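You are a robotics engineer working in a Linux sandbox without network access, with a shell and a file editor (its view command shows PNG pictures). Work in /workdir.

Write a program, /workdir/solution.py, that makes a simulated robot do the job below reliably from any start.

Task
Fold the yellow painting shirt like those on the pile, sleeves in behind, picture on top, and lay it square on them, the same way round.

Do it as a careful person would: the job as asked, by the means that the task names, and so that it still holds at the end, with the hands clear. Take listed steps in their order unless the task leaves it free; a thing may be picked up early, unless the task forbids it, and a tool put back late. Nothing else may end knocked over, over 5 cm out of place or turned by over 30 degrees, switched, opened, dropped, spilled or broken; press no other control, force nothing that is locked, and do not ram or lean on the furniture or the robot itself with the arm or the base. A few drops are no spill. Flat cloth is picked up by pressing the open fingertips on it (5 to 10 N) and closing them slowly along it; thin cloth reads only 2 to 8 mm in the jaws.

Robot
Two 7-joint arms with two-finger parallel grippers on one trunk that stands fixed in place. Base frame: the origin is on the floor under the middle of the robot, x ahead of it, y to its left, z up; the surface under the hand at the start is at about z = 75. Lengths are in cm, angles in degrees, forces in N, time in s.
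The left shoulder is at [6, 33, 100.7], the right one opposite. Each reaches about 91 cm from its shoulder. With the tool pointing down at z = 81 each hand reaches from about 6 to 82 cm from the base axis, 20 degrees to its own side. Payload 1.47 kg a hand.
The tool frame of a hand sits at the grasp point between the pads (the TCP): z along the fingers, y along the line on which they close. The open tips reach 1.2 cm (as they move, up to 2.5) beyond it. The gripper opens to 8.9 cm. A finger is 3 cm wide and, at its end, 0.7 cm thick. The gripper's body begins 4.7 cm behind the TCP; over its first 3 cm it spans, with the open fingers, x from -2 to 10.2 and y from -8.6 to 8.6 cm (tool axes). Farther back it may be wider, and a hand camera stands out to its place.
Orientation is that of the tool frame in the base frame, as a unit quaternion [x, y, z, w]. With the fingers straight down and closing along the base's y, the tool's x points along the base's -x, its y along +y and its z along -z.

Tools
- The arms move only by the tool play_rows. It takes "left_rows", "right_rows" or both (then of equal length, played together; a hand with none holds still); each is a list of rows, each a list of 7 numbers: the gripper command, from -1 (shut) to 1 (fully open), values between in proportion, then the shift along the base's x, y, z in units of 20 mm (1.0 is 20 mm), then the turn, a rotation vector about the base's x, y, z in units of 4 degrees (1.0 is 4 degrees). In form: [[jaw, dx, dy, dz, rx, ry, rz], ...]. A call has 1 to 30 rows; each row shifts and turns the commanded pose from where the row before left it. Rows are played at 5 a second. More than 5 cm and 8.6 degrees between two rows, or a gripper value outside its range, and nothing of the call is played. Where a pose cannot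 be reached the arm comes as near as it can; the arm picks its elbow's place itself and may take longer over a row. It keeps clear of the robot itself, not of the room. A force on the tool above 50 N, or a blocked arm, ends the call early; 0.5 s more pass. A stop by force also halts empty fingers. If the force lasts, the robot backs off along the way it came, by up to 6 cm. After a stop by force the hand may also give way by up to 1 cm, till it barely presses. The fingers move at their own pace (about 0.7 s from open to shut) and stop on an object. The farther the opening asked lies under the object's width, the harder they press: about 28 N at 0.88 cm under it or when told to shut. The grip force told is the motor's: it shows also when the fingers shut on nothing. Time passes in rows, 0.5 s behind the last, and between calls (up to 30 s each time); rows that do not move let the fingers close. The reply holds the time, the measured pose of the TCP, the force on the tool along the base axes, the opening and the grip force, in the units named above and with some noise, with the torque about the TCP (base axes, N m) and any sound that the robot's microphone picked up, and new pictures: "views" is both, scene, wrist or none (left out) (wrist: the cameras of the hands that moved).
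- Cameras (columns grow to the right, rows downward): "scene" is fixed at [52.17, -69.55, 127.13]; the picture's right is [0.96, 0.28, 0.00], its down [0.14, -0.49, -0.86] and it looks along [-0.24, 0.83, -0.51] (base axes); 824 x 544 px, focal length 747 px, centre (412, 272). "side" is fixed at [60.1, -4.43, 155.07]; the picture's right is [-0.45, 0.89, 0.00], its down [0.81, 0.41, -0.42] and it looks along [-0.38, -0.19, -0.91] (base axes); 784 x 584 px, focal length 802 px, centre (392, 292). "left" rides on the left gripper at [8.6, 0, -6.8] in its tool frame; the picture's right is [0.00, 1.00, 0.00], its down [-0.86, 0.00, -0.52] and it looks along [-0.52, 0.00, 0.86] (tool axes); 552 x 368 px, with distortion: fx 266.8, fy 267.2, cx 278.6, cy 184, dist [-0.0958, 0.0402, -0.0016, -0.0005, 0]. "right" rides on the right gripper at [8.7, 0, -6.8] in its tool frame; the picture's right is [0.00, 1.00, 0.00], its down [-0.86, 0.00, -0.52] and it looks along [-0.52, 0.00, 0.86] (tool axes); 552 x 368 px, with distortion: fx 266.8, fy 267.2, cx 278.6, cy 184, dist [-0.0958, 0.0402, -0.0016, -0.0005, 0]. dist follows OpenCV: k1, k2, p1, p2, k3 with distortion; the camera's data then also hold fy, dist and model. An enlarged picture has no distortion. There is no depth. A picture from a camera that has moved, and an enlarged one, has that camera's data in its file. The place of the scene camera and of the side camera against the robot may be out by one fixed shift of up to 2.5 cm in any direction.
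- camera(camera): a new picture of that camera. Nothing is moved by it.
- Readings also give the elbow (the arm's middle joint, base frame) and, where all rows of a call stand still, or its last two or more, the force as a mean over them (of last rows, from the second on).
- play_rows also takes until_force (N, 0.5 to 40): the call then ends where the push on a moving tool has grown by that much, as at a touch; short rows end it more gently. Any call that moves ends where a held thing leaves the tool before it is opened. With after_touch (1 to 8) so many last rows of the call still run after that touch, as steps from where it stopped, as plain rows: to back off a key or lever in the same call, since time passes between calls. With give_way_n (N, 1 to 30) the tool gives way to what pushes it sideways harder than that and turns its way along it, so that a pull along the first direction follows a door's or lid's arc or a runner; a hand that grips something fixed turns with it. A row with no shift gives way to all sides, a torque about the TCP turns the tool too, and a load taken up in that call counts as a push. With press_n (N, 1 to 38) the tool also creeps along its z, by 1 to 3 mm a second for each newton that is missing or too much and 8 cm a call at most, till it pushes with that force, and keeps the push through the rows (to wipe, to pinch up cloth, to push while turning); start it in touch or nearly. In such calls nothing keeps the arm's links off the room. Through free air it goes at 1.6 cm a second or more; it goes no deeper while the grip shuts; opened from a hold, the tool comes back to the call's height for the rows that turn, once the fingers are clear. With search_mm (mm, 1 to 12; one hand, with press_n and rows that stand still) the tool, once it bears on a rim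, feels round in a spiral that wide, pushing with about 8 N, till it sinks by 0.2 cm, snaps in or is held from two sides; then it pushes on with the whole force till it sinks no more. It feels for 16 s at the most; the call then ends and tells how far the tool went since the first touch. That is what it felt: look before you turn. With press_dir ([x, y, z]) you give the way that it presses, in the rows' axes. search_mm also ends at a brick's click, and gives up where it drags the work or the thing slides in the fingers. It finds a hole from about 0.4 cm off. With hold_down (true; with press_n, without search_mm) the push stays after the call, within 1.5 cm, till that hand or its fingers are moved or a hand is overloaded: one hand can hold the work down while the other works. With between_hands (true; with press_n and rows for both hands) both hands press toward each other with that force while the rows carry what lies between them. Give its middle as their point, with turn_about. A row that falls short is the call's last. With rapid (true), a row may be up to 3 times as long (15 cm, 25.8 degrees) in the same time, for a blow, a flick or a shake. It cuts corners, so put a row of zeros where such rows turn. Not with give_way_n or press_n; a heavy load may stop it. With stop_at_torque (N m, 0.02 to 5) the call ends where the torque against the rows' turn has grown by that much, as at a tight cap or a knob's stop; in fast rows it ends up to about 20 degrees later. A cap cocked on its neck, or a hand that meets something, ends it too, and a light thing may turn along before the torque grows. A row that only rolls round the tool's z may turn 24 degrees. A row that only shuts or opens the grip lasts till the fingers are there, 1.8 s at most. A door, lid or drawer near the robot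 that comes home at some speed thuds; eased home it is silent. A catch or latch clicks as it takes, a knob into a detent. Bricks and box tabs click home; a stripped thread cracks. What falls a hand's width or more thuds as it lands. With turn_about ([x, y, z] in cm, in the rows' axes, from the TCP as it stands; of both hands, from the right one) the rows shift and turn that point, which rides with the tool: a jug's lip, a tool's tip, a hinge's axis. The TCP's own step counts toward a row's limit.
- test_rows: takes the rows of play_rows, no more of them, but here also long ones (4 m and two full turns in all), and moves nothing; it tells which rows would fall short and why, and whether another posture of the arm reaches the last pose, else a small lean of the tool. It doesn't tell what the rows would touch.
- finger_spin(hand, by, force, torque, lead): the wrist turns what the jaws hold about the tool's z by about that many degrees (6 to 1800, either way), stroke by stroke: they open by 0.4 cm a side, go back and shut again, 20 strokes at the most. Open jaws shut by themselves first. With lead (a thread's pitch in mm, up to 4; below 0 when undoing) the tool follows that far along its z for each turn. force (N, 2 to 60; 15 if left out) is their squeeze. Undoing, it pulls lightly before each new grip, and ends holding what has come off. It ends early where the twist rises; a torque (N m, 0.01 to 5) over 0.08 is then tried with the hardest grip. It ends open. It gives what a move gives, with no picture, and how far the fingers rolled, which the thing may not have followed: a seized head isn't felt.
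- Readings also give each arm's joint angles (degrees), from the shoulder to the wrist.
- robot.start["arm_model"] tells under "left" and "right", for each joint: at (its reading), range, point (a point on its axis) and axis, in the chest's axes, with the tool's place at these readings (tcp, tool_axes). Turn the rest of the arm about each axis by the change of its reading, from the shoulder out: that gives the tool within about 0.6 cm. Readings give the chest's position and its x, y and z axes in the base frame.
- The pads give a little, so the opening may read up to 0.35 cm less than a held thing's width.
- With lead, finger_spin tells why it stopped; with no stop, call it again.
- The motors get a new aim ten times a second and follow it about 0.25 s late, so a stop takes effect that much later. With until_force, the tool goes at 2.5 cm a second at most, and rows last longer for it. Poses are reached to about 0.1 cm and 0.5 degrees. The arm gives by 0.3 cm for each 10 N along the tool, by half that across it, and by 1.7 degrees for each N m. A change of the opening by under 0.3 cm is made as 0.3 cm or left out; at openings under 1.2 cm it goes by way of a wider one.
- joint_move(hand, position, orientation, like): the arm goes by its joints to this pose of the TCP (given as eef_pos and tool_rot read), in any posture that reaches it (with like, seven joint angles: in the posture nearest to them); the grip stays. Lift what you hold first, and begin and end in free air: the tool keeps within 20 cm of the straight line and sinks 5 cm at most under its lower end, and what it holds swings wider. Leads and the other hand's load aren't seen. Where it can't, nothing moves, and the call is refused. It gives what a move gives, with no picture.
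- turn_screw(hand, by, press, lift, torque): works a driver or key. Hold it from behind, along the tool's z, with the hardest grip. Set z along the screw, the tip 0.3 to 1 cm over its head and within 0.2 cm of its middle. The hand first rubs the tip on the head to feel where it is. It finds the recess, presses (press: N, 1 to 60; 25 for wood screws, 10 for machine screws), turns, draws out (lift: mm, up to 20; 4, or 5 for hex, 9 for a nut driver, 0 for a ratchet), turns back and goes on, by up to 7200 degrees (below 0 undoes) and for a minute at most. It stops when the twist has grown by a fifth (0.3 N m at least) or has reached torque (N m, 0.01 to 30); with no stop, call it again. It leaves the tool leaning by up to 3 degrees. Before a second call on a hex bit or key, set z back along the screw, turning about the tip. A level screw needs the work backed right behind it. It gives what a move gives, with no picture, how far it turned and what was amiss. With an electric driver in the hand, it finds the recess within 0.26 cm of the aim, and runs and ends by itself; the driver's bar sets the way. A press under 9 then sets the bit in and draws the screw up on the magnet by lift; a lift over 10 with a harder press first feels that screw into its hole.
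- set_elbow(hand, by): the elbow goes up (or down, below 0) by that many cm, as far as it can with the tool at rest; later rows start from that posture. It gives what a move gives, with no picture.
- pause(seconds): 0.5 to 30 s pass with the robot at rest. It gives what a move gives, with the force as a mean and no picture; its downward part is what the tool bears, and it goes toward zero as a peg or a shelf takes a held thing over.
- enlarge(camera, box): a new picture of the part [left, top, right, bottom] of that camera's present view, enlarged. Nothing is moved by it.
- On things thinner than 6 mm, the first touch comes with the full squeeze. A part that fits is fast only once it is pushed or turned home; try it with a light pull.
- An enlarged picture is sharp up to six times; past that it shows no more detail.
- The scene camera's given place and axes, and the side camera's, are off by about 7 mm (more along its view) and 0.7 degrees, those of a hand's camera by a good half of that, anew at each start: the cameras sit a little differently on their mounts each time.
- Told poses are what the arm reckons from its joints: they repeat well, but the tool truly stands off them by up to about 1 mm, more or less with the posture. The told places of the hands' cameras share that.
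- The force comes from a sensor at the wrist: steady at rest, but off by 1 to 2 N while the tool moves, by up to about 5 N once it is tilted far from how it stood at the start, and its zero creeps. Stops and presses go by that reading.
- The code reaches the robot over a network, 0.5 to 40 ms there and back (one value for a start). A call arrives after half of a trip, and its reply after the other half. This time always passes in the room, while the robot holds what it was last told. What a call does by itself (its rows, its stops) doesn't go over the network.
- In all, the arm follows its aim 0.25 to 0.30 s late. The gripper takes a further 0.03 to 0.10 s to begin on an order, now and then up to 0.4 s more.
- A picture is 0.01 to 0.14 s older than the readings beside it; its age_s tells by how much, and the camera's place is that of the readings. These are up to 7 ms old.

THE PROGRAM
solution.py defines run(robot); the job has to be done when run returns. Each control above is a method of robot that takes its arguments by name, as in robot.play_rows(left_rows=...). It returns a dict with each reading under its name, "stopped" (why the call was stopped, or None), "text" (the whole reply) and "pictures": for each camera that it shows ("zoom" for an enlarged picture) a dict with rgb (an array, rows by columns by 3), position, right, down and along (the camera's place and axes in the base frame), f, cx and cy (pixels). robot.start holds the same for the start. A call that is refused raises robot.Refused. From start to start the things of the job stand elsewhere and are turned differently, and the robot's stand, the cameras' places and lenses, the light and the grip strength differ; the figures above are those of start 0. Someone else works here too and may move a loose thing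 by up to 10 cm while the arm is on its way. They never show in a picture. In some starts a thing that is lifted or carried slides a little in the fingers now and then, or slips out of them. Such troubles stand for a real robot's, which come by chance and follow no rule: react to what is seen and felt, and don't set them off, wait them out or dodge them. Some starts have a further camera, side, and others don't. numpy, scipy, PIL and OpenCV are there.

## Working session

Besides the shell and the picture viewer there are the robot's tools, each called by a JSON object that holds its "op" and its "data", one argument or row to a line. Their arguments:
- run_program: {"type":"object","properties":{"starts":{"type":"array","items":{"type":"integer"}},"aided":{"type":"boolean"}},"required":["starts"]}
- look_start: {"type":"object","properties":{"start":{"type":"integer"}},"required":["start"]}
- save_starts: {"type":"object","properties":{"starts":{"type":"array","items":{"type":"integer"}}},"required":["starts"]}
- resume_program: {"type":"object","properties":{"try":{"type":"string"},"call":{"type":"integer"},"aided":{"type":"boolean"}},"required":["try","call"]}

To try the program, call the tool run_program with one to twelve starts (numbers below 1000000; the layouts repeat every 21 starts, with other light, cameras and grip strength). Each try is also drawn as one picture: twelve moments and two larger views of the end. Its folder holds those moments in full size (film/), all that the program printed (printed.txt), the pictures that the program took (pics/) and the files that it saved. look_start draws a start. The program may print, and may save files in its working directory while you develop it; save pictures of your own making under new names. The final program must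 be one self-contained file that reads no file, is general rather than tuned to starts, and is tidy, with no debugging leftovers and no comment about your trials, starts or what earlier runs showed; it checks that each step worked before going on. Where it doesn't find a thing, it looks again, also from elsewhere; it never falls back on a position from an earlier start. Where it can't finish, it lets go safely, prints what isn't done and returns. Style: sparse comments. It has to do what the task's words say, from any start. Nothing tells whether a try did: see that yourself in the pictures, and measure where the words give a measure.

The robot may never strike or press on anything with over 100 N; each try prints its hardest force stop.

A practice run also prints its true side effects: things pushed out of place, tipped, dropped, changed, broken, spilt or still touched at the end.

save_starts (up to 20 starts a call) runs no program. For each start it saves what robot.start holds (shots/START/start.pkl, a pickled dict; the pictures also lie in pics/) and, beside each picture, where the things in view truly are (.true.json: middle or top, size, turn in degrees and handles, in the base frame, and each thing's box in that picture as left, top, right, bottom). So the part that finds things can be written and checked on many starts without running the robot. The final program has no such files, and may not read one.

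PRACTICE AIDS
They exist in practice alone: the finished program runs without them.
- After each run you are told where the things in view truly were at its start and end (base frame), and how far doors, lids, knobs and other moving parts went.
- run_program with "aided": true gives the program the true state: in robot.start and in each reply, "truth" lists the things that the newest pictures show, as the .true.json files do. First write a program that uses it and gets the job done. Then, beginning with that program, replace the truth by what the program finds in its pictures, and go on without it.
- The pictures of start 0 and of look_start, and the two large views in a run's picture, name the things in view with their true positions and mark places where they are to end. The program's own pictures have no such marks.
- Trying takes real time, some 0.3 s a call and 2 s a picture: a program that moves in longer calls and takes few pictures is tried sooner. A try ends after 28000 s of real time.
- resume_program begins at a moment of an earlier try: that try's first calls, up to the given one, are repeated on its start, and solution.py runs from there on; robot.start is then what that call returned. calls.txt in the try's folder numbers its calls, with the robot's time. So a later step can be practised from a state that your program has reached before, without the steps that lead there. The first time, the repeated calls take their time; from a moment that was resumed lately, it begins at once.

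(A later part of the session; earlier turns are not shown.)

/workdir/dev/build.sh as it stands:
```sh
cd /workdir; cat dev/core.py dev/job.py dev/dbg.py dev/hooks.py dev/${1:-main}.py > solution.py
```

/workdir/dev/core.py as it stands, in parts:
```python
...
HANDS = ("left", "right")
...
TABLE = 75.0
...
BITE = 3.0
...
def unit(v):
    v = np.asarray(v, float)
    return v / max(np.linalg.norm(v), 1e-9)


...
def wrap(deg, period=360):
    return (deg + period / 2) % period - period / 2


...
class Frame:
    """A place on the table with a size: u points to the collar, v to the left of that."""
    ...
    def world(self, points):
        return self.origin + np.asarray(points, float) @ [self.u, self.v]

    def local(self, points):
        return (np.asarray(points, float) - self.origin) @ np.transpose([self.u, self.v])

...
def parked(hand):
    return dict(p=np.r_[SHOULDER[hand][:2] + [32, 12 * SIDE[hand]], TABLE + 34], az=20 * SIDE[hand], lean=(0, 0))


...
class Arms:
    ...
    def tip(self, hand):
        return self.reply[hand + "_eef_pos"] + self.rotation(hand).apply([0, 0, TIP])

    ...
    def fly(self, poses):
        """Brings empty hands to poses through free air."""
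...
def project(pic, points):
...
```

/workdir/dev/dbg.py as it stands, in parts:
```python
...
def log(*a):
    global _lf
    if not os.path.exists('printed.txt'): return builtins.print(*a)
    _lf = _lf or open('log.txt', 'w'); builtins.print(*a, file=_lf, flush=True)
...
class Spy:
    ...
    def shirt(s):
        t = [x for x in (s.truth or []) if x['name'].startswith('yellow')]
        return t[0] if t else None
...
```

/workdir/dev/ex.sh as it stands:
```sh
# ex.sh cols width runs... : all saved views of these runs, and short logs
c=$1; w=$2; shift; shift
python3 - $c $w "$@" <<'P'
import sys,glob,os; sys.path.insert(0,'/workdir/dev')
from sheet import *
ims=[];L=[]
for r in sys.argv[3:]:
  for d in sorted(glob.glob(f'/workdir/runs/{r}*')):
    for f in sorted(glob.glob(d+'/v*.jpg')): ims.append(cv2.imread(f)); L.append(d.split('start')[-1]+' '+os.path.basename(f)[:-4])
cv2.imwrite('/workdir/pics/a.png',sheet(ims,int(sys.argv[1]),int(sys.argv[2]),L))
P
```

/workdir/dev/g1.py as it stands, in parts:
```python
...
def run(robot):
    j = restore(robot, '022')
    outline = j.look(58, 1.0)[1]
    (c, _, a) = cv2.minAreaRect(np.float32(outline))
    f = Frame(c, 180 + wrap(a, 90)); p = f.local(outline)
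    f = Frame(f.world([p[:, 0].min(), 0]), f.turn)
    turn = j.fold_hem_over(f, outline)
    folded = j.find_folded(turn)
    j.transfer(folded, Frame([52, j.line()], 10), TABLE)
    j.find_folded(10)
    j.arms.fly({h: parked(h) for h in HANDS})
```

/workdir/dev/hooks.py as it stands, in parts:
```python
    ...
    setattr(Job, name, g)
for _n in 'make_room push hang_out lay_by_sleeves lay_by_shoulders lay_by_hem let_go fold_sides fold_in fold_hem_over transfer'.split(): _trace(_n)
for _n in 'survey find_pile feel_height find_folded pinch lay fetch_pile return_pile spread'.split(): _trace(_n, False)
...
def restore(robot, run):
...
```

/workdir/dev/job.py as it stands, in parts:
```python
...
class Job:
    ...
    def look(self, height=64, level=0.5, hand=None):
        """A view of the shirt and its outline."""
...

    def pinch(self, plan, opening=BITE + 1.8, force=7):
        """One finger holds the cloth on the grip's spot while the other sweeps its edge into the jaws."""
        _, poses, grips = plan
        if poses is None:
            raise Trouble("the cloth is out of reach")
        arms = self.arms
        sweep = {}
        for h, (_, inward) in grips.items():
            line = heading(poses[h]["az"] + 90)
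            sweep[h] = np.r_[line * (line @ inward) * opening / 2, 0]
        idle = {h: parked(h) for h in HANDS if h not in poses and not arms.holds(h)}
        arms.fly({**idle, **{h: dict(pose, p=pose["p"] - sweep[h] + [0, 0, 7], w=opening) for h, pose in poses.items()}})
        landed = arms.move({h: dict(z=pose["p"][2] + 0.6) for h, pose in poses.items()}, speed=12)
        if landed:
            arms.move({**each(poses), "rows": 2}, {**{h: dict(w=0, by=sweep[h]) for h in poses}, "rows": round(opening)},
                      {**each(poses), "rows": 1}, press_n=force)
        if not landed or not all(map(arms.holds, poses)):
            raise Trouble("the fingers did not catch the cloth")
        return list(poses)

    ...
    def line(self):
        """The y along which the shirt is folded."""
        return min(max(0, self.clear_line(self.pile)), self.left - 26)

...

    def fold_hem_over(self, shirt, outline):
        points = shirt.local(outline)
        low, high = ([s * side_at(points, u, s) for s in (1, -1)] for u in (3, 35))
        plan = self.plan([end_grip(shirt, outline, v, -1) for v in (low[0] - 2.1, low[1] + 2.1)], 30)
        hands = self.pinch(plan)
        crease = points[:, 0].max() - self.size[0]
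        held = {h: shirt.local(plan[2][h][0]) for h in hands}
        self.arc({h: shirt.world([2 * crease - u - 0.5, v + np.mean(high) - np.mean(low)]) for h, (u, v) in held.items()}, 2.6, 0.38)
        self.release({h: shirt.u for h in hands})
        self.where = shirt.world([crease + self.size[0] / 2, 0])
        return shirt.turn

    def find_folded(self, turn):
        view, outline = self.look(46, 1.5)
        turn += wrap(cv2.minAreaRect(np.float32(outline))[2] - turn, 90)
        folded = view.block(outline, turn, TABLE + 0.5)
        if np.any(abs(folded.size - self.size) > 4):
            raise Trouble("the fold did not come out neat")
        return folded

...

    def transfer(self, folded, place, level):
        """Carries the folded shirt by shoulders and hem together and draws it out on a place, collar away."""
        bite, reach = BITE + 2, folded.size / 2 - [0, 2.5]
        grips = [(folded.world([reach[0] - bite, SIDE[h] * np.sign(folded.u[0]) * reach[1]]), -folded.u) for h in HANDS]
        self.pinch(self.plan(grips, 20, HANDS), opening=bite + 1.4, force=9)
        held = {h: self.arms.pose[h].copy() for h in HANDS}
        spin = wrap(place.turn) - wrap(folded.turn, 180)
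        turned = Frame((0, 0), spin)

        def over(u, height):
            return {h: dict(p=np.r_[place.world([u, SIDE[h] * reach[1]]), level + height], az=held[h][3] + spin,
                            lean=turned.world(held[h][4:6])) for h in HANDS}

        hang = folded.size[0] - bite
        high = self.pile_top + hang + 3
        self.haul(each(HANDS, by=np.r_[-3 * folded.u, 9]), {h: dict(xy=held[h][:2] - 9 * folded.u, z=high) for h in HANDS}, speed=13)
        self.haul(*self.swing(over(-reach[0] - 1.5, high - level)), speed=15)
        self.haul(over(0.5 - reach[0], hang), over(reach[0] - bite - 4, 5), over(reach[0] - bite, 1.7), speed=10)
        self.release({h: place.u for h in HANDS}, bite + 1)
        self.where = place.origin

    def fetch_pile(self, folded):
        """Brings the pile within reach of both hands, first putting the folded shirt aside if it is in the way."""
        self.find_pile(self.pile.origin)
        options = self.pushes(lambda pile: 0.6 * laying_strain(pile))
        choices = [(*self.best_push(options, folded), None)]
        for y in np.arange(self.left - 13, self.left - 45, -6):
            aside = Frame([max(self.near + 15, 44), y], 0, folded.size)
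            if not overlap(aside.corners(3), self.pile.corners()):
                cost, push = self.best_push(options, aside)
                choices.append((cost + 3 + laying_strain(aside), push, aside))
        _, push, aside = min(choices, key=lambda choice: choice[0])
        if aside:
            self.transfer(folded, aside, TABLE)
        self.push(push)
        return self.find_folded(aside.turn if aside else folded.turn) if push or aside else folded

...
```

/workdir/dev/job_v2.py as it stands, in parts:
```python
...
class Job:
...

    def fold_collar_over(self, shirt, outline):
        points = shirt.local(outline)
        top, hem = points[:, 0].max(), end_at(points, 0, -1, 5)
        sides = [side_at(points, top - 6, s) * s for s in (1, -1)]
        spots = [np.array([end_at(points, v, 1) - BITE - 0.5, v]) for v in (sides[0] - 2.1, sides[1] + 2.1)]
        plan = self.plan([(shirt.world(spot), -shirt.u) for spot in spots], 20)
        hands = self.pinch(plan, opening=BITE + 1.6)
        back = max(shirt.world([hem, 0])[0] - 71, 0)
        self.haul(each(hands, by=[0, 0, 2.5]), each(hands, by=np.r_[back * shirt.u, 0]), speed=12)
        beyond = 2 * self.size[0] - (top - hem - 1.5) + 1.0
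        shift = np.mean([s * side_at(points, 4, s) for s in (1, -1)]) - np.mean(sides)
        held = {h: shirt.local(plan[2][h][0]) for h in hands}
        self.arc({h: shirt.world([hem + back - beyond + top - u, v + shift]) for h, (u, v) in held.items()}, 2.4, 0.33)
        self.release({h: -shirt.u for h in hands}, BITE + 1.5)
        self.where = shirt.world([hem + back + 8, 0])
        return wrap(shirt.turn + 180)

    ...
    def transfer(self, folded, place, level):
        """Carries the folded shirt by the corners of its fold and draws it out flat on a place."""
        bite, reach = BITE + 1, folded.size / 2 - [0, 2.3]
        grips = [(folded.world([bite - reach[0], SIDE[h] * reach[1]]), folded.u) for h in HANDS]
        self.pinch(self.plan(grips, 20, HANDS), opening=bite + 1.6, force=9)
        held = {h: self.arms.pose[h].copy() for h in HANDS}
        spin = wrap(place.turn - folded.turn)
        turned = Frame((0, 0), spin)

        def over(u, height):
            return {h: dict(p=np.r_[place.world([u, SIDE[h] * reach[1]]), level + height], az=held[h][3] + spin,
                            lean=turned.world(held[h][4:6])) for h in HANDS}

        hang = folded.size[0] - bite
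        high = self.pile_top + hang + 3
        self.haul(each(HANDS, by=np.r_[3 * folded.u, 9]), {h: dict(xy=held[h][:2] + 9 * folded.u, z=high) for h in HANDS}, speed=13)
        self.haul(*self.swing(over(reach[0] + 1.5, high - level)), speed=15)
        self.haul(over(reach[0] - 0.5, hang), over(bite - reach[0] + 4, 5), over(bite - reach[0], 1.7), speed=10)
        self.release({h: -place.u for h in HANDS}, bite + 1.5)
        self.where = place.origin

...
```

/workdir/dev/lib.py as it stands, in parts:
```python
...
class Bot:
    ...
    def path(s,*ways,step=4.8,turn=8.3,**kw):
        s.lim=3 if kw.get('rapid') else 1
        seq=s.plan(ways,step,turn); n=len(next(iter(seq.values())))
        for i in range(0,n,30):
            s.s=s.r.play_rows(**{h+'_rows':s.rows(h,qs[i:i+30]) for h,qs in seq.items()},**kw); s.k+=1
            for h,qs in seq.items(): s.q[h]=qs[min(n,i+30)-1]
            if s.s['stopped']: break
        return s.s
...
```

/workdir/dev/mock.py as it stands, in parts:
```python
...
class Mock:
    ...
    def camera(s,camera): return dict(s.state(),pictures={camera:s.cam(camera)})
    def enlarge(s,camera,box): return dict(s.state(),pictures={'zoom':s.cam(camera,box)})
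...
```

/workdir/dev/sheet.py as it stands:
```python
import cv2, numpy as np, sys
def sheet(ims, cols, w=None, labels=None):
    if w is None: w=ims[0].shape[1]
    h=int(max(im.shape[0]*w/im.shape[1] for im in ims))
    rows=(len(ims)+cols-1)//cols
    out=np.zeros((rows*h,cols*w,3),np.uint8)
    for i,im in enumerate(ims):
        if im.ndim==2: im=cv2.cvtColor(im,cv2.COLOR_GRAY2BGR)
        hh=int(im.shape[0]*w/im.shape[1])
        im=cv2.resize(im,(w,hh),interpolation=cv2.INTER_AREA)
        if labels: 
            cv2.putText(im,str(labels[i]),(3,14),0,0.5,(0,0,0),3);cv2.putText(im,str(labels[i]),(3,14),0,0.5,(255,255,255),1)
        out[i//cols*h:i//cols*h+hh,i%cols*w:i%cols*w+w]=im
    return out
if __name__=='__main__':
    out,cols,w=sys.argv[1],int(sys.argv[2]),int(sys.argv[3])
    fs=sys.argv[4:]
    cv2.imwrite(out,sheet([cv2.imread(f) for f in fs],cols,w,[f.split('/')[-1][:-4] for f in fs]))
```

View /workdir/pics/a.png

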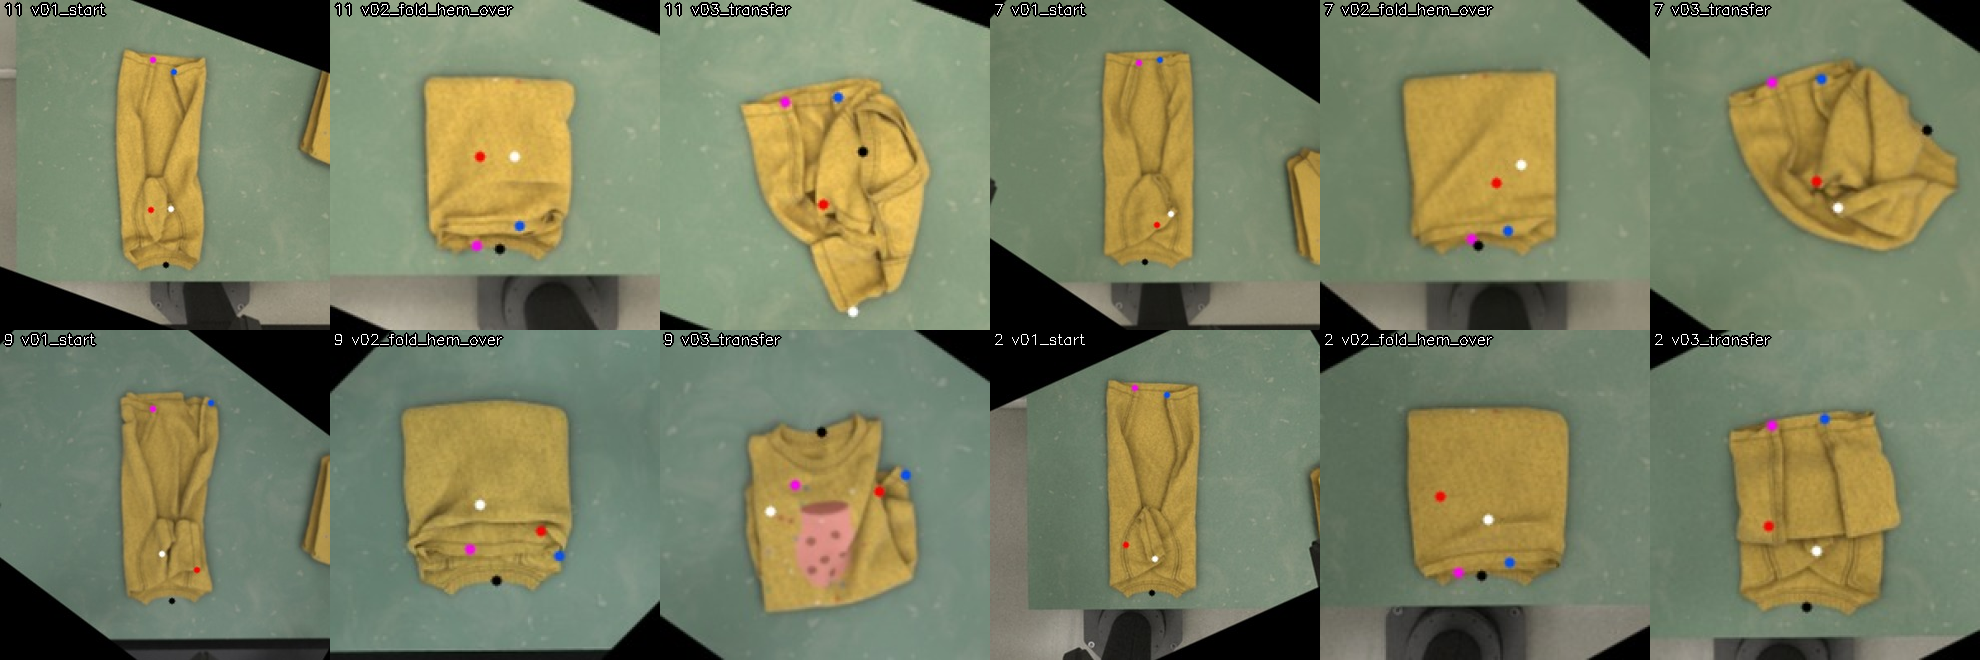

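```bash
cd /workdir; python3 - <<'E'
s=open('dev/job.py').read()
s=s.replace("def pinch(self, plan, opening=BITE + 1.8, force=7):","def pinch(self, plan, opening=BITE + 1.8, force=7, dip=0):")
s=s.replace('''            sweep[h] = np.r_[line * (line @ inward) * opening / 2, 0]
''','''            sweep[h] = np.r_[line * (line @ inward) * opening / 2, 0]
            poses[h]["lean"] = poses[h]["lean"] + dip * unit(sweep[h][:2])
            poses[h]["p"][2] += opening / 2 * np.sin(np.radians(dip))
''')
s=s.replace("opening=bite + 1.4, force=9)","opening=bite + 1.4, force=9, dip=15)")
open('dev/job.py','w').write(s)
E
sh dev/build.sh g1
```

```text
(no output)
```

{"op": "resume_program", "data": {
  "try": "022_start11",
  "call": 94,
  "aided": true
}}

```text
start 11: the program ran to its end; ended at 246 s after 21 calls; force stops 0; side effects: none; picture: runs/031_start11/film.png
truly, at the start (base frame, cm): yellow painting shirt middle [59.0, 11.9, 77.6], its own corners (two of the hem, then the upper outer ends) [[60.9, 12.0, 75.1], [55.5, 16.0, 75.1], [52.2, 18.5, 75.5], [67.9, 7.6, 75.1]], the middle of its top edge [54.6, 22.5, 75.1], 24% lying open; folded painting shirt middle [62.6, -22.8, 78.1], turned -106.0 degrees; folded painting shirt middle [63.5, -22.7, 76.0], turned -108.0 degrees
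truly, at the end (base frame, cm): yellow painting shirt middle [53.3, 13.0, 77.1], its own corners (two of the hem, then the upper outer ends) [[58.5, 22.0, 78.1], [61.9, 15.8, 76.4], [50.7, 17.0, 77.4], [43.0, 16.1, 76.5]], the middle of its top edge [59.6, 12.8, 78.9], 26% lying open
```

{"op": "resume_program", "data": {
  "try": "022_start7",
  "call": 92,
  "aided": true
}}

```text
start 7: the program ran to its end; ended at 239 s after 19 calls; force stops 0; side effects: none; picture: runs/032_start7/film.png
truly, at the start (base frame, cm): yellow painting shirt middle [51.5, 2.8, 77.6], its own corners (two of the hem, then the upper outer ends) [[53.2, 2.1, 75.1], [50.0, 7.9, 75.1], [47.9, 11.6, 75.5], [57.9, -4.8, 75.1]], the middle of its top edge [51.8, 14.3, 75.1], 24% lying open; folded painting shirt middle [45.2, -34.8, 78.1], turned -83.0 degrees; folded painting shirt middle [46.4, -33.9, 76.0], turned -85.0 degrees
truly, at the end (base frame, cm): yellow painting shirt middle [51.1, 0.6, 76.7], its own corners (two of the hem, then the upper outer ends) [[60.4, 6.1, 77.0], [60.1, 1.3, 76.8], [49.9, 0.6, 77.4], [49.4, -2.9, 76.4]], the middle of its top edge [58.8, 3.5, 75.9], 26% lying open; folded painting shirt middle [45.2, -34.8, 78.1], turned -83.0 degrees; folded painting shirt middle [46.4, -33.9, 76.0], turned -85.0 degrees
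```

{"op": "resume_program", "data": {
  "try": "022_start2",
  "call": 109,
  "aided": true
}}

```text
start 2: the program ran to its end; ended at 296 s after 23 calls; force stops 0; side effects: none; picture: runs/033_start2/film.png
truly, at the start (base frame, cm): yellow painting shirt middle [65.3, -19.6, 77.6], its own corners (two of the hem, then the upper outer ends) [[66.7, -20.9, 75.1], [65.4, -14.3, 75.1], [64.6, -10.2, 75.5], [69.0, -28.8, 75.1]], the middle of its top edge [69.1, -8.8, 75.1], 24% lying open; folded painting shirt middle [53.4, -51.9, 78.1], turned -82.0 degrees; folded painting shirt middle [54.5, -50.9, 76.0], turned -85.0 degrees
truly, at the end (base frame, cm): yellow painting shirt middle [51.5, -10.5, 76.5], its own corners (two of the hem, then the upper outer ends) [[61.4, -4.2, 76.3], [61.7, -11.3, 77.0], [49.6, -5.6, 78.2], [52.0, -11.5, 76.1]], the middle of its top edge [59.5, -8.2, 75.8], 27% lying open; folded painting shirt middle [53.4, -51.9, 78.1], turned -82.0 degrees; folded painting shirt middle [54.5, -50.9, 76.0], turned -85.0 degrees
```

```bash
cd /workdir; cat > dev/tl.sh <<'E'
# tl.sh step runs... : short log from a step on
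p=$1; shift
for r in "$@"; do for d in runs/${r}*; do echo == $d; awk "/>> $p/{p=1} p" $d/log.txt | grep -E "^#.* (pinch|haul|release)|find_folded F|^!!|LOOK" | sed -E 's/ J\[[^]]*\]//g; s/ R=[0-9]+//; s/ F\[[^]]*\]//g; s/corners=.* top_z/top_z/; s/own_corners.*//; s/\) F\(.*//' | cut -c1-130 ; done; done
E
sh dev/ex.sh 6 330 031 032 033; sh dev/tl.sh transfer 031 032 033
```

```text
== runs/031_start11
#13 pinch t=229.9(+1.1,3r) |l [34.  23.8 79.3] e=0.1 w=6.36 |r [32.  10.2 78.9] e=0.1 w=6.4 
#14 pinch t=232.3(+2.4,9r) |l [37.1 23.2 78.3] e=1.0 w=0.4 |r [35.5 10.1 78.1] e=0.9 w=0.52 
#15 haul t=234.9(+2.6,10r) |l [ 46.1  22.7 101.1] e=0.3 w=0.4 |r [ 44.1   9.  101.2] e=0.3 w=0.44 
#16 haul t=236.2(+1.3,3r) |l [ 38.6  21.2 101.4] e=0.1 w=0.36 |r [ 40.4   6.6 101.3] e=0.1 w=0.44 
#17 haul t=239.9(+3.7,16r) |l [56.7 24.5 79. ] e=0.1 w=0.36 |r [58.5  9.8 79.1] e=0.1 w=0.44 
#18 release t=242.1(+2.2,8r) |l [62.8 25.6 88.5] e=0.2 w=2.56 |r [64.6 10.8 88.5] e=0.2 w=2.56 
LOOK v03_transfer call 20 top_z=81.6 
<< find_folded F([53.2 14.4],30,[21.8 21.3]
== runs/032_start7
#11 pinch t=220.1(+1.3,3r) |l [33.9  9.9 78.8] e=0.0 w=6.4 |r [34.3 -4.3 79. ] e=0.1 w=6.44 
#12 pinch t=222.4(+2.3,9r) |l [37.4  9.9 78. ] e=0.9 w=0.51 |r [37.9 -3.8 78. ] e=1.1 w=0.62 
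#13 haul t=225.2(+2.8,11r) |l [ 46.   10.4 101.6] e=0.3 w=0.47 |r [ 46.4  -4.1 101.5] e=0.4 w=0.47 
#14 haul t=226.5(+1.3,4r) |l [ 37.6   6.5 101.9] e=0.1 w=0.47 |r [ 40.1  -7.8 101.8] e=0.1 w=0.47 
#15 haul t=230.4(+3.9,16r) |l [56.2  9.8 79.1] e=0.1 w=0.47 |r [58.8 -4.5 79.2] e=0.2 w=0.47 
#16 release t=233.3(+2.9,8r) |l [62.5 10.9 88.7] e=0.1 w=2.57 |r [65.  -3.4 88.6] e=0.2 w=2.57 
LOOK v03_transfer call 18 top_z=80.6 
<< find_folded F([52.7  1.4],21,[21.  19.5]
== runs/033_start2
#13 pinch t=273.5(+1.2,3r) |l [38.4 -2.8 78.8] e=0.1 w=6.39 |r [ 38.6 -17.1  79. ] e=0.1 w=6.36 
#14 pinch t=275.9(+2.4,9r) |l [42. -3. 78.] e=0.9 w=0.51 |r [ 42.1 -16.9  78.1] e=1.1 w=0.75 
#15 haul t=278.6(+2.7,10r) |l [ 50.5  -2.7 100.5] e=0.4 w=0.51 |r [ 50.6 -17.3 100.7] e=0.3 w=0.68 
#16 haul t=280.3(+1.7,5r) |l [ 38.1  -5.4 100.9] e=0.1 w=0.51 |r [ 40.7 -19.6 101. ] e=0.1 w=0.68 
#17 haul t=284.1(+3.8,16r) |l [55.8 -2.4 79.2] e=0.1 w=0.51 |r [ 58.4 -16.6  79.1] e=0.1 w=0.68 
#18 release t=287.1(+3.0,8r) |l [62.  -1.2 88.7] e=0.1 w=2.58 |r [ 64.6 -15.6  88.6] e=0.1 w=2.55 
LOOK v03_transfer call 22 top_z=79.6 
<< find_folded F([ 53.4 -10.3],13,[21.9 18.9]
```

View /workdir/pics/a.png

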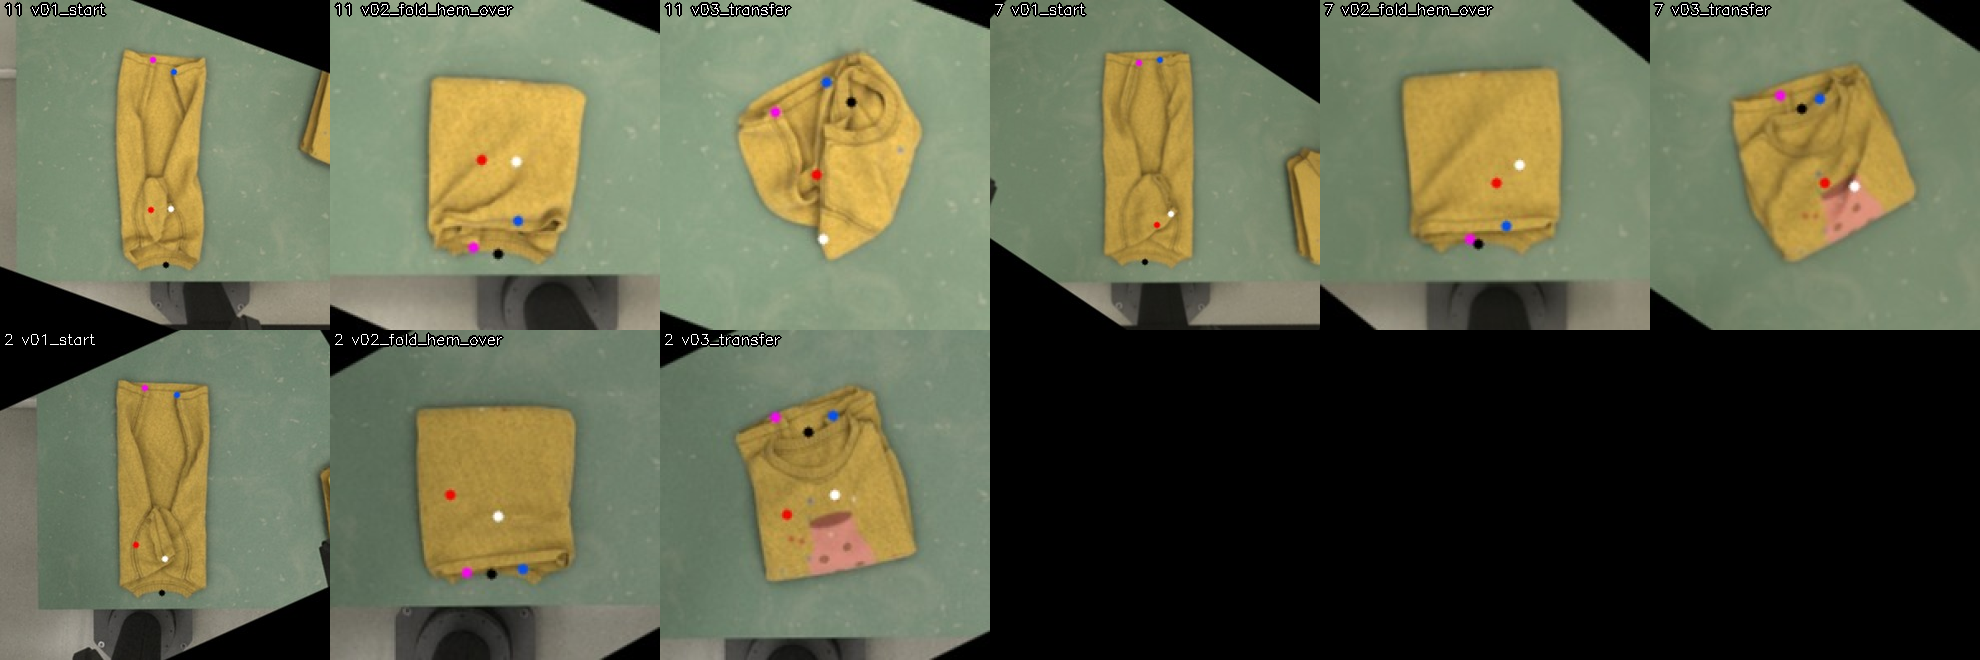

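```bash
cd /workdir; python3 - <<'E'
s=open('dev/job.py').read(); v=open('dev/job_v2.py').read()
t=v[v.index("    def transfer"):v.index("    def fetch_pile")]
t=t.replace("SIDE[h] * reach[1]]), folded.u)","SIDE[h] * np.sign(folded.u[0]) * reach[1]]), folded.u)").replace("spin = wrap(place.turn - folded.turn)\n","spin = wrap(place.turn) - wrap(folded.turn, 180)\n")
s=s[:s.index("    def transfer")]+t+s[s.index("    def fetch_pile"):]
open('dev/job.py','w').write(s)
open('dev/g2.py','w').write('''
def snap(j, name):
    r = j.arms.robot
    ims = [r.camera(camera=h)['pictures'][h]['rgb'] for h in HANDS]
    sc = r.start['pictures']['scene']
    uv = project(sc, (j.arms.tip('left') + j.arms.tip('right')) / 2 * [1, 1, 0] + [0, 0, 87])
    box = [int(np.clip(v, 0, m)) for v, m in zip((uv[0] - 150, uv[1] - 130, uv[0] + 150, uv[1] + 130), (824, 544, 824, 544))]
    ims.append(r.enlarge(camera='scene', box=box)['pictures']['zoom']['rgb'])
    for k, im in enumerate(ims): cv2.imwrite(f's{name}_{k}.jpg', im[..., ::-1])
@guarded
def run(robot):
    j = restore(robot, '022')
    outline = j.look(58, 1.0)[1]
    (c, _, a) = cv2.minAreaRect(np.float32(outline))
    f = Frame(c, 180 + wrap(a, 90)); p = f.local(outline)
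    f = Frame(f.world([p[:, 0].min(), 0]), f.turn)
    turn = j.fold_hem_over(f, outline)
    folded = j.find_folded(turn)
    haul = j.haul; n = [0]
    def h2(*ways, **o):
        for w in ways:
            haul(w, **o); snap(j, n[0]); n[0] += 1
    j.haul = h2
    j.transfer(folded, Frame([52, j.line()], 10), TABLE)
    j.find_folded(10)
''')
E
sh dev/build.sh g2
```

```text
(no output)
```

{"op": "resume_program", "data": {
  "try": "022_start7",
  "call": 92,
  "aided": true
}}

```text
start 7: the program ran to its end; ended at 224 s after 15 calls; force stops 0; side effects: smock is still touched; picture: runs/034_start7/film.png
truly, at the start (base frame, cm): yellow painting shirt middle [51.5, 2.8, 77.6], its own corners (two of the hem, then the upper outer ends) [[53.2, 2.1, 75.1], [50.0, 7.9, 75.1], [47.9, 11.6, 75.5], [57.9, -4.8, 75.1]], the middle of its top edge [51.8, 14.3, 75.1], 24% lying open; folded painting shirt middle [45.2, -34.8, 78.1], turned -83.0 degrees; folded painting shirt middle [46.4, -33.9, 76.0], turned -85.0 degrees
truly, at the end (base frame, cm): yellow painting shirt middle [43.4, 3.4, 78.8], its own corners (two of the hem, then the upper outer ends) [[34.7, 5.8, 75.6], [35.8, 0.6, 76.9], [40.6, 1.7, 76.3], [42.7, -1.3, 77.2]], the middle of its top edge [33.2, 3.8, 75.2], 20% lying open; folded painting shirt middle [46.4, -33.9, 76.0], turned -85.0 degrees; folded painting shirt middle [45.2, -34.8, 78.1], turned -83.0 degrees
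EXC KeyError('scene')
```

```bash
cd /workdir; cat > dev/snaps.py <<'E'
import sys,glob,os; sys.path.insert(0,'/workdir/dev')
from sheet import *
d=glob.glob(f'/workdir/runs/{sys.argv[1]}*')[0]
fs=sorted(glob.glob(d+'/s*_?.jpg'),key=lambda f:(f[-5],f)); n=len(fs)//3
fs+=sorted(glob.glob(d+'/v*.jpg'))
cv2.imwrite('/workdir/pics/a.png',sheet([cv2.resize(cv2.imread(f),(400,300)) for f in fs],n,2000//n,[os.path.basename(f) for f in fs]))
E
python3 dev/snaps.py 034
```

```text
Traceback (most recent call last):
  File "/workdir/dev/snaps.py", line 6, in <module>
    cv2.imwrite('/workdir/pics/a.png',sheet([cv2.resize(cv2.imread(f),(400,300)) for f in fs],n,2000//n,[os.path.basename(f) for f in fs]))
                                                                                                ~~~~^^~
ZeroDivisionError: integer division or modulo by zero
```

View /workdir/pics/a.png

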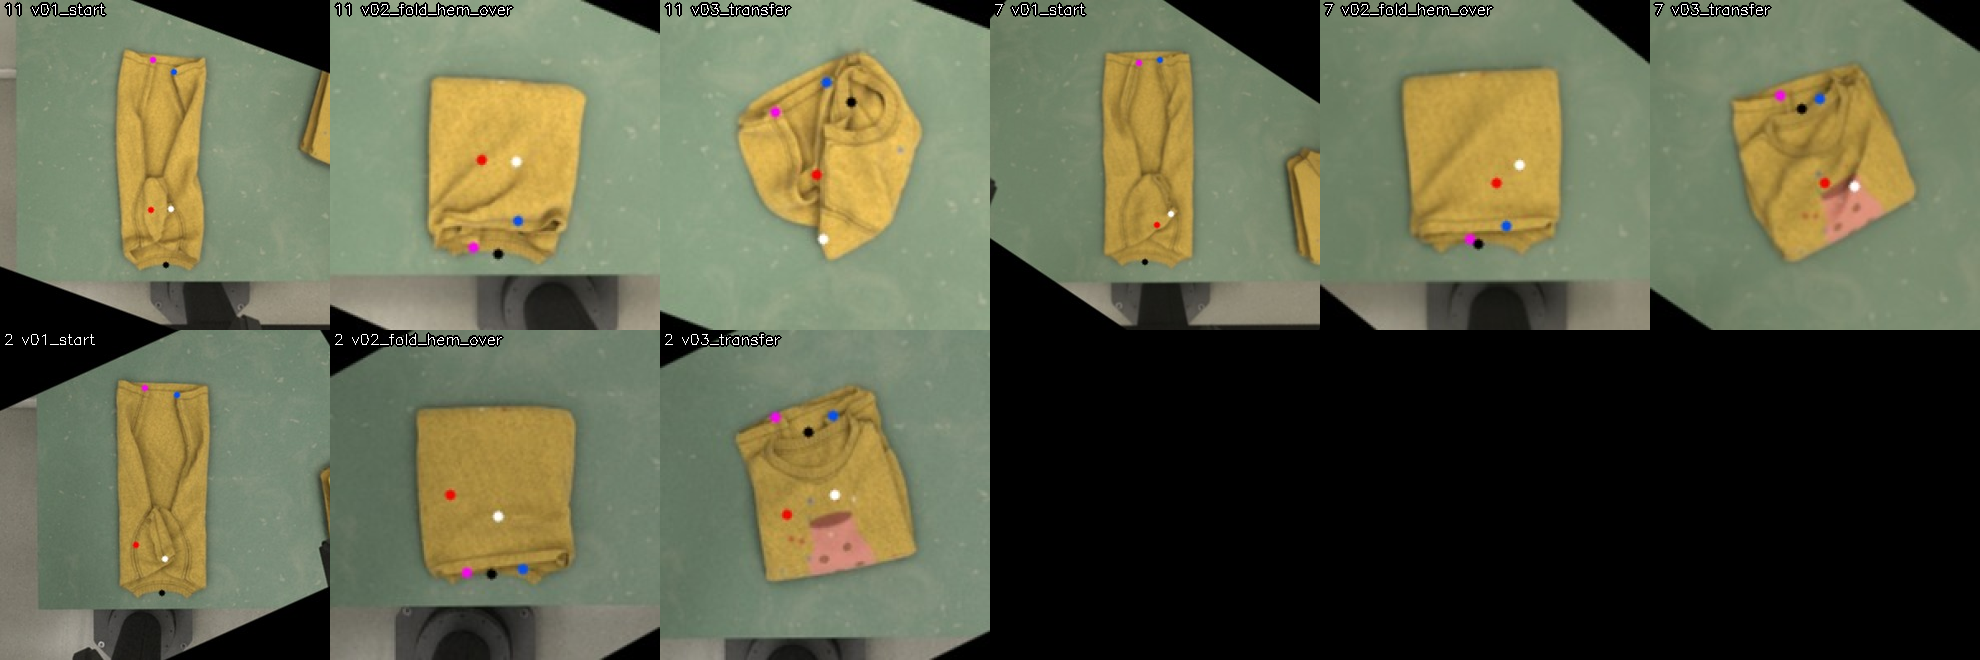

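```bash
cd /workdir; python3 - <<'E'
g=open('dev/g2.py').read()
g=g.replace("    sc = r.start['pictures']['scene']\n","    global SC\n    if name == 0: SC = r.camera(camera='scene')['pictures']['scene']\n    sc = SC\n")
g=g.replace("    for k, im in","    t = r.shirt(); log('SNAP', name, j.arms.tip('left'), j.arms.tip('right'), t['own_corners'], t['neck'])\n    for k, im in")
open('dev/g2.py','w').write(g)
E
sh dev/build.sh g2
```

```text
(no output)
```

{"op": "resume_program", "data": {
  "try": "022_start7",
  "call": 92,
  "aided": true
}}

```text
start 7: the program ran to its end; ended at 242 s after 40 calls; force stops 0; side effects: none; picture: runs/035_start7/film.png
truly, at the start (base frame, cm): yellow painting shirt middle [51.5, 2.8, 77.6], its own corners (two of the hem, then the upper outer ends) [[53.2, 2.1, 75.1], [50.0, 7.9, 75.1], [47.9, 11.6, 75.5], [57.9, -4.8, 75.1]], the middle of its top edge [51.8, 14.3, 75.1], 24% lying open; folded painting shirt middle [45.2, -34.8, 78.1], turned -83.0 degrees; folded painting shirt middle [46.4, -33.9, 76.0], turned -85.0 degrees
truly, at the end (base frame, cm): yellow painting shirt middle [50.2, 1.7, 76.5], its own corners (two of the hem, then the upper outer ends) [[56.5, 12.0, 76.1], [57.4, -0.7, 75.5], [55.5, 0.5, 76.5], [55.0, -1.1, 76.9]], the middle of its top edge [62.4, 3.5, 75.2], 30% lying open; folded painting shirt middle [45.2, -34.8, 78.1], turned -83.0 degrees; folded painting shirt middle [46.4, -33.9, 76.0], turned -85.0 degrees
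```

```bash
cd /workdir; python3 dev/snaps.py 035; grep SNAP runs/035*/log.txt
```

```text
SNAP 0 [48.4 10.7 84.2] [48.4 -3.1 84.1] [[35.0, 5.1, 75.4], [36.6, 0.2, 77.4], [41.0, 1.8, 76.3], [42.9, -1.2, 77.4]] [33.6, 4.1, 75.2]
SNAP 1 [ 42.6  10.7 100.6] [ 42.5  -3.  100.7] [[42.0, 10.4, 82.3], [40.2, 0.3, 84.7], [42.2, 1.2, 87.8], [41.0, -1.2, 89.4]] [44.0, 2.9, 79.9]
SNAP 2 [ 63.3  10.9 100.6] [ 65.7  -2.8 100.6] [[61.8, 10.7, 82.4], [62.5, 0.3, 84.6], [64.3, 1.6, 87.8], [63.7, -0.8, 88.9]] [65.6, 3.5, 79.8]
SNAP 3 [61.3 10.6 93.4] [63.8 -3.2 93.4] [[62.0, 11.0, 75.3], [61.4, -0.2, 77.3], [63.5, 1.5, 80.3], [62.4, -0.7, 80.9]] [62.9, 3.3, 75.2]
SNAP 4 [47.6  8.2 79.9] [50.  -5.6 80. ] [[60.9, 11.0, 76.2], [58.5, -1.1, 75.2], [59.7, 0.3, 76.4], [58.2, -1.4, 77.1]] [62.7, 2.6, 75.2]
SNAP 5 [43.8  7.4 76.8] [46.2 -6.3 76.8] [[58.4, 11.5, 76.3], [57.8, -1.2, 75.2], [56.8, 0.2, 76.7], [56.1, -1.4, 77.1]] [62.6, 2.4, 75.3]
```

View /workdir/pics/a.png

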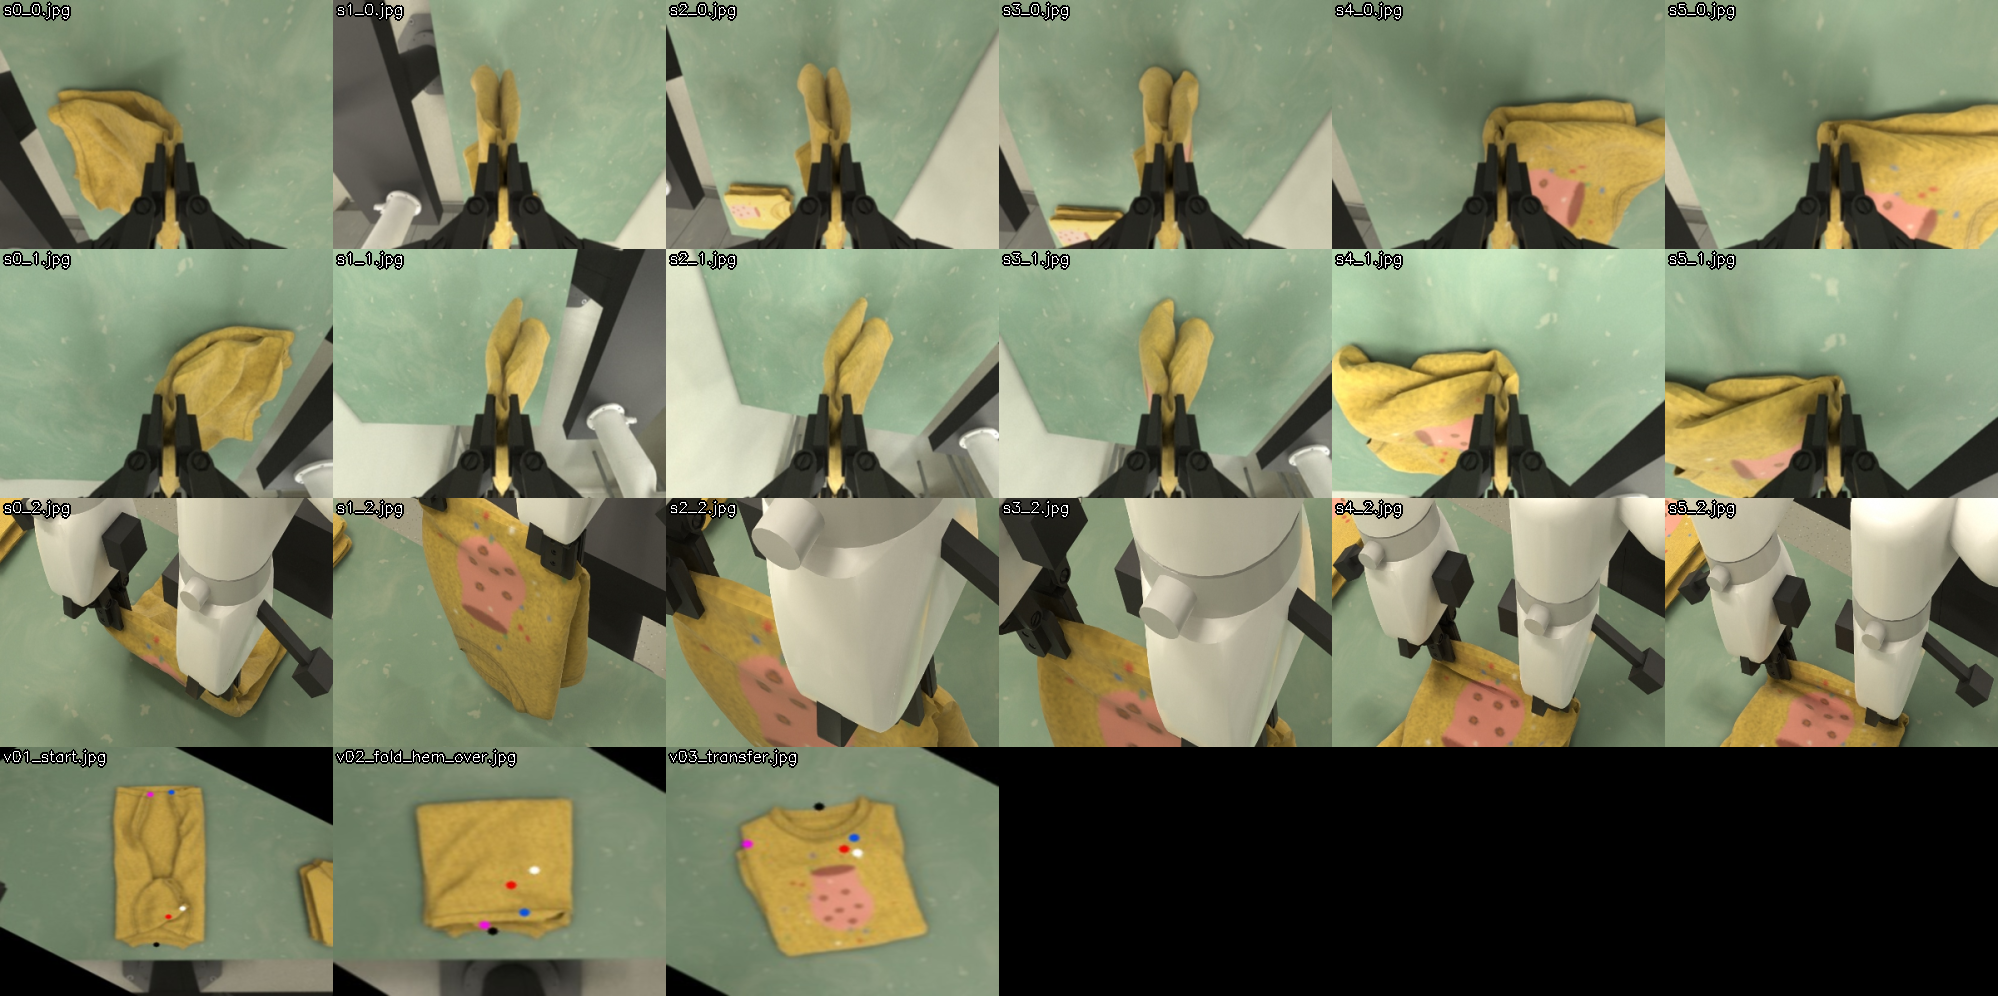

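```bash
cd /workdir; python3 - <<'E'
s=open('dev/job.py').read(); v=open('dev/job_v2.py').read()
t=v[v.index("    def fold_collar_over"):v.index("    def find_folded")]
t=t.replace("opening=BITE + 1.6)","opening=BITE + 2, dip=12)").replace("2.4, 0.33)","2.6, 0.38)")
s=s.replace("    def fold_hem_over",t+"    def fold_hem_over")
open('dev/job.py','w').write(s)
h=open('dev/hooks.py').read().replace("fold_in fold_hem_over transfer","fold_in fold_hem_over fold_collar_over transfer")
open('dev/hooks.py','w').write(h)
g=open('dev/g1.py').read().replace("fold_hem_over","fold_collar_over").replace("    j.arms.fly({h: parked(h) for h in HANDS})\n","")
open('dev/g3.py','w').write(g)
E
sh dev/build.sh g3
```

```text
(no output)
```

{"op": "resume_program", "data": {
  "try": "022_start11",
  "call": 94,
  "aided": true
}}

```text
start 11: the program ran to its end; ended at 210 s after 5 calls; force stops 0; side effects: smock is still touched; picture: runs/036_start11/film.png
truly, at the start (base frame, cm): yellow painting shirt middle [59.0, 11.9, 77.6], its own corners (two of the hem, then the upper outer ends) [[60.9, 12.0, 75.1], [55.5, 16.0, 75.1], [52.2, 18.5, 75.5], [67.9, 7.6, 75.1]], the middle of its top edge [54.6, 22.5, 75.1], 24% lying open; folded painting shirt middle [62.6, -22.8, 78.1], turned -106.0 degrees; folded painting shirt middle [63.5, -22.7, 76.0], turned -108.0 degrees
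truly, at the end (base frame, cm): yellow painting shirt middle [52.3, 16.5, 76.0], its own corners (two of the hem, then the upper outer ends) [[73.8, 18.4, 76.0], [71.4, 14.1, 76.0], [44.0, 18.9, 76.8], [44.3, 14.9, 77.3]], the middle of its top edge [33.6, 15.2, 75.6], 47% lying open; folded painting shirt middle [62.6, -22.8, 78.1], turned -106.0 degrees; folded painting shirt middle [63.5, -22.7, 76.0], turned -108.0 degrees
EXC Trouble('the fingers did not catch the cloth')
```

{"op": "resume_program", "data": {
  "try": "022_start7",
  "call": 92,
  "aided": true
}}

```text
start 7: the program ran to its end; ended at 238 s after 19 calls; force stops 0; side effects: none; picture: runs/037_start7/film.png
truly, at the start (base frame, cm): yellow painting shirt middle [51.5, 2.8, 77.6], its own corners (two of the hem, then the upper outer ends) [[53.2, 2.1, 75.1], [50.0, 7.9, 75.1], [47.9, 11.6, 75.5], [57.9, -4.8, 75.1]], the middle of its top edge [51.8, 14.3, 75.1], 24% lying open; folded painting shirt middle [45.2, -34.8, 78.1], turned -83.0 degrees; folded painting shirt middle [46.4, -33.9, 76.0], turned -85.0 degrees
truly, at the end (base frame, cm): yellow painting shirt middle [49.2, 2.6, 76.3], its own corners (two of the hem, then the upper outer ends) [[56.4, 4.4, 76.0], [57.9, 1.1, 76.0], [54.9, 3.6, 75.7], [45.6, 8.4, 76.0]], the middle of its top edge [59.7, 7.0, 75.2], 28% lying open; folded painting shirt middle [45.2, -34.8, 78.1], turned -83.0 degrees; folded painting shirt middle [46.4, -33.9, 76.0], turned -85.0 degrees
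```

{"op": "resume_program", "data": {
  "try": "022_start2",
  "call": 109,
  "aided": true
}}

```text
start 2: the program ran to its end; ended at 256 s after 5 calls; force stops 0; side effects: smock is still touched; picture: runs/038_start2/film.png
truly, at the start (base frame, cm): yellow painting shirt middle [65.3, -19.6, 77.6], its own corners (two of the hem, then the upper outer ends) [[66.7, -20.9, 75.1], [65.4, -14.3, 75.1], [64.6, -10.2, 75.5], [69.0, -28.8, 75.1]], the middle of its top edge [69.1, -8.8, 75.1], 24% lying open; folded painting shirt middle [53.4, -51.9, 78.1], turned -82.0 degrees; folded painting shirt middle [54.5, -50.9, 76.0], turned -85.0 degrees
truly, at the end (base frame, cm): yellow painting shirt middle [57.6, -9.6, 75.8], its own corners (two of the hem, then the upper outer ends) [[78.7, -6.2, 76.2], [77.4, -12.5, 76.1], [48.0, -4.5, 76.6], [45.1, -10.0, 77.2]], the middle of its top edge [40.0, -10.5, 75.8], 48% lying open; folded painting shirt middle [54.5, -50.9, 76.0], turned -85.0 degrees; folded painting shirt middle [53.4, -51.9, 78.1], turned -82.0 degrees
EXC Trouble('the fingers did not catch the cloth')
```

{"op": "resume_program", "data": {
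  "try": "022_start18",
  "call": 92,
  "aided": true
}}

```text
start 18: the program ran to its end; ended at 242 s after 21 calls; force stops 0; side effects: none; picture: runs/039_start18/film.png
truly, at the start (base frame, cm): yellow painting shirt middle [59.8, -12.2, 77.6], its own corners (two of the hem, then the upper outer ends) [[61.7, -12.5, 75.1], [57.2, -7.6, 75.1], [54.3, -4.5, 75.5], [67.8, -18.0, 75.1]], the middle of its top edge [57.4, -1.0, 75.1], 24% lying open; folded painting shirt middle [50.5, -45.3, 78.1], turned -92.0 degrees; folded painting shirt middle [51.5, -45.2, 76.0], turned -95.0 degrees
truly, at the end (base frame, cm): yellow painting shirt middle [48.1, -3.6, 76.3], its own corners (two of the hem, then the upper outer ends) [[55.6, 0.9, 77.3], [58.8, -6.0, 76.1], [52.0, -0.9, 76.0], [44.3, 0.1, 76.2]], the middle of its top edge [58.8, -0.4, 75.7], 29% lying open
```

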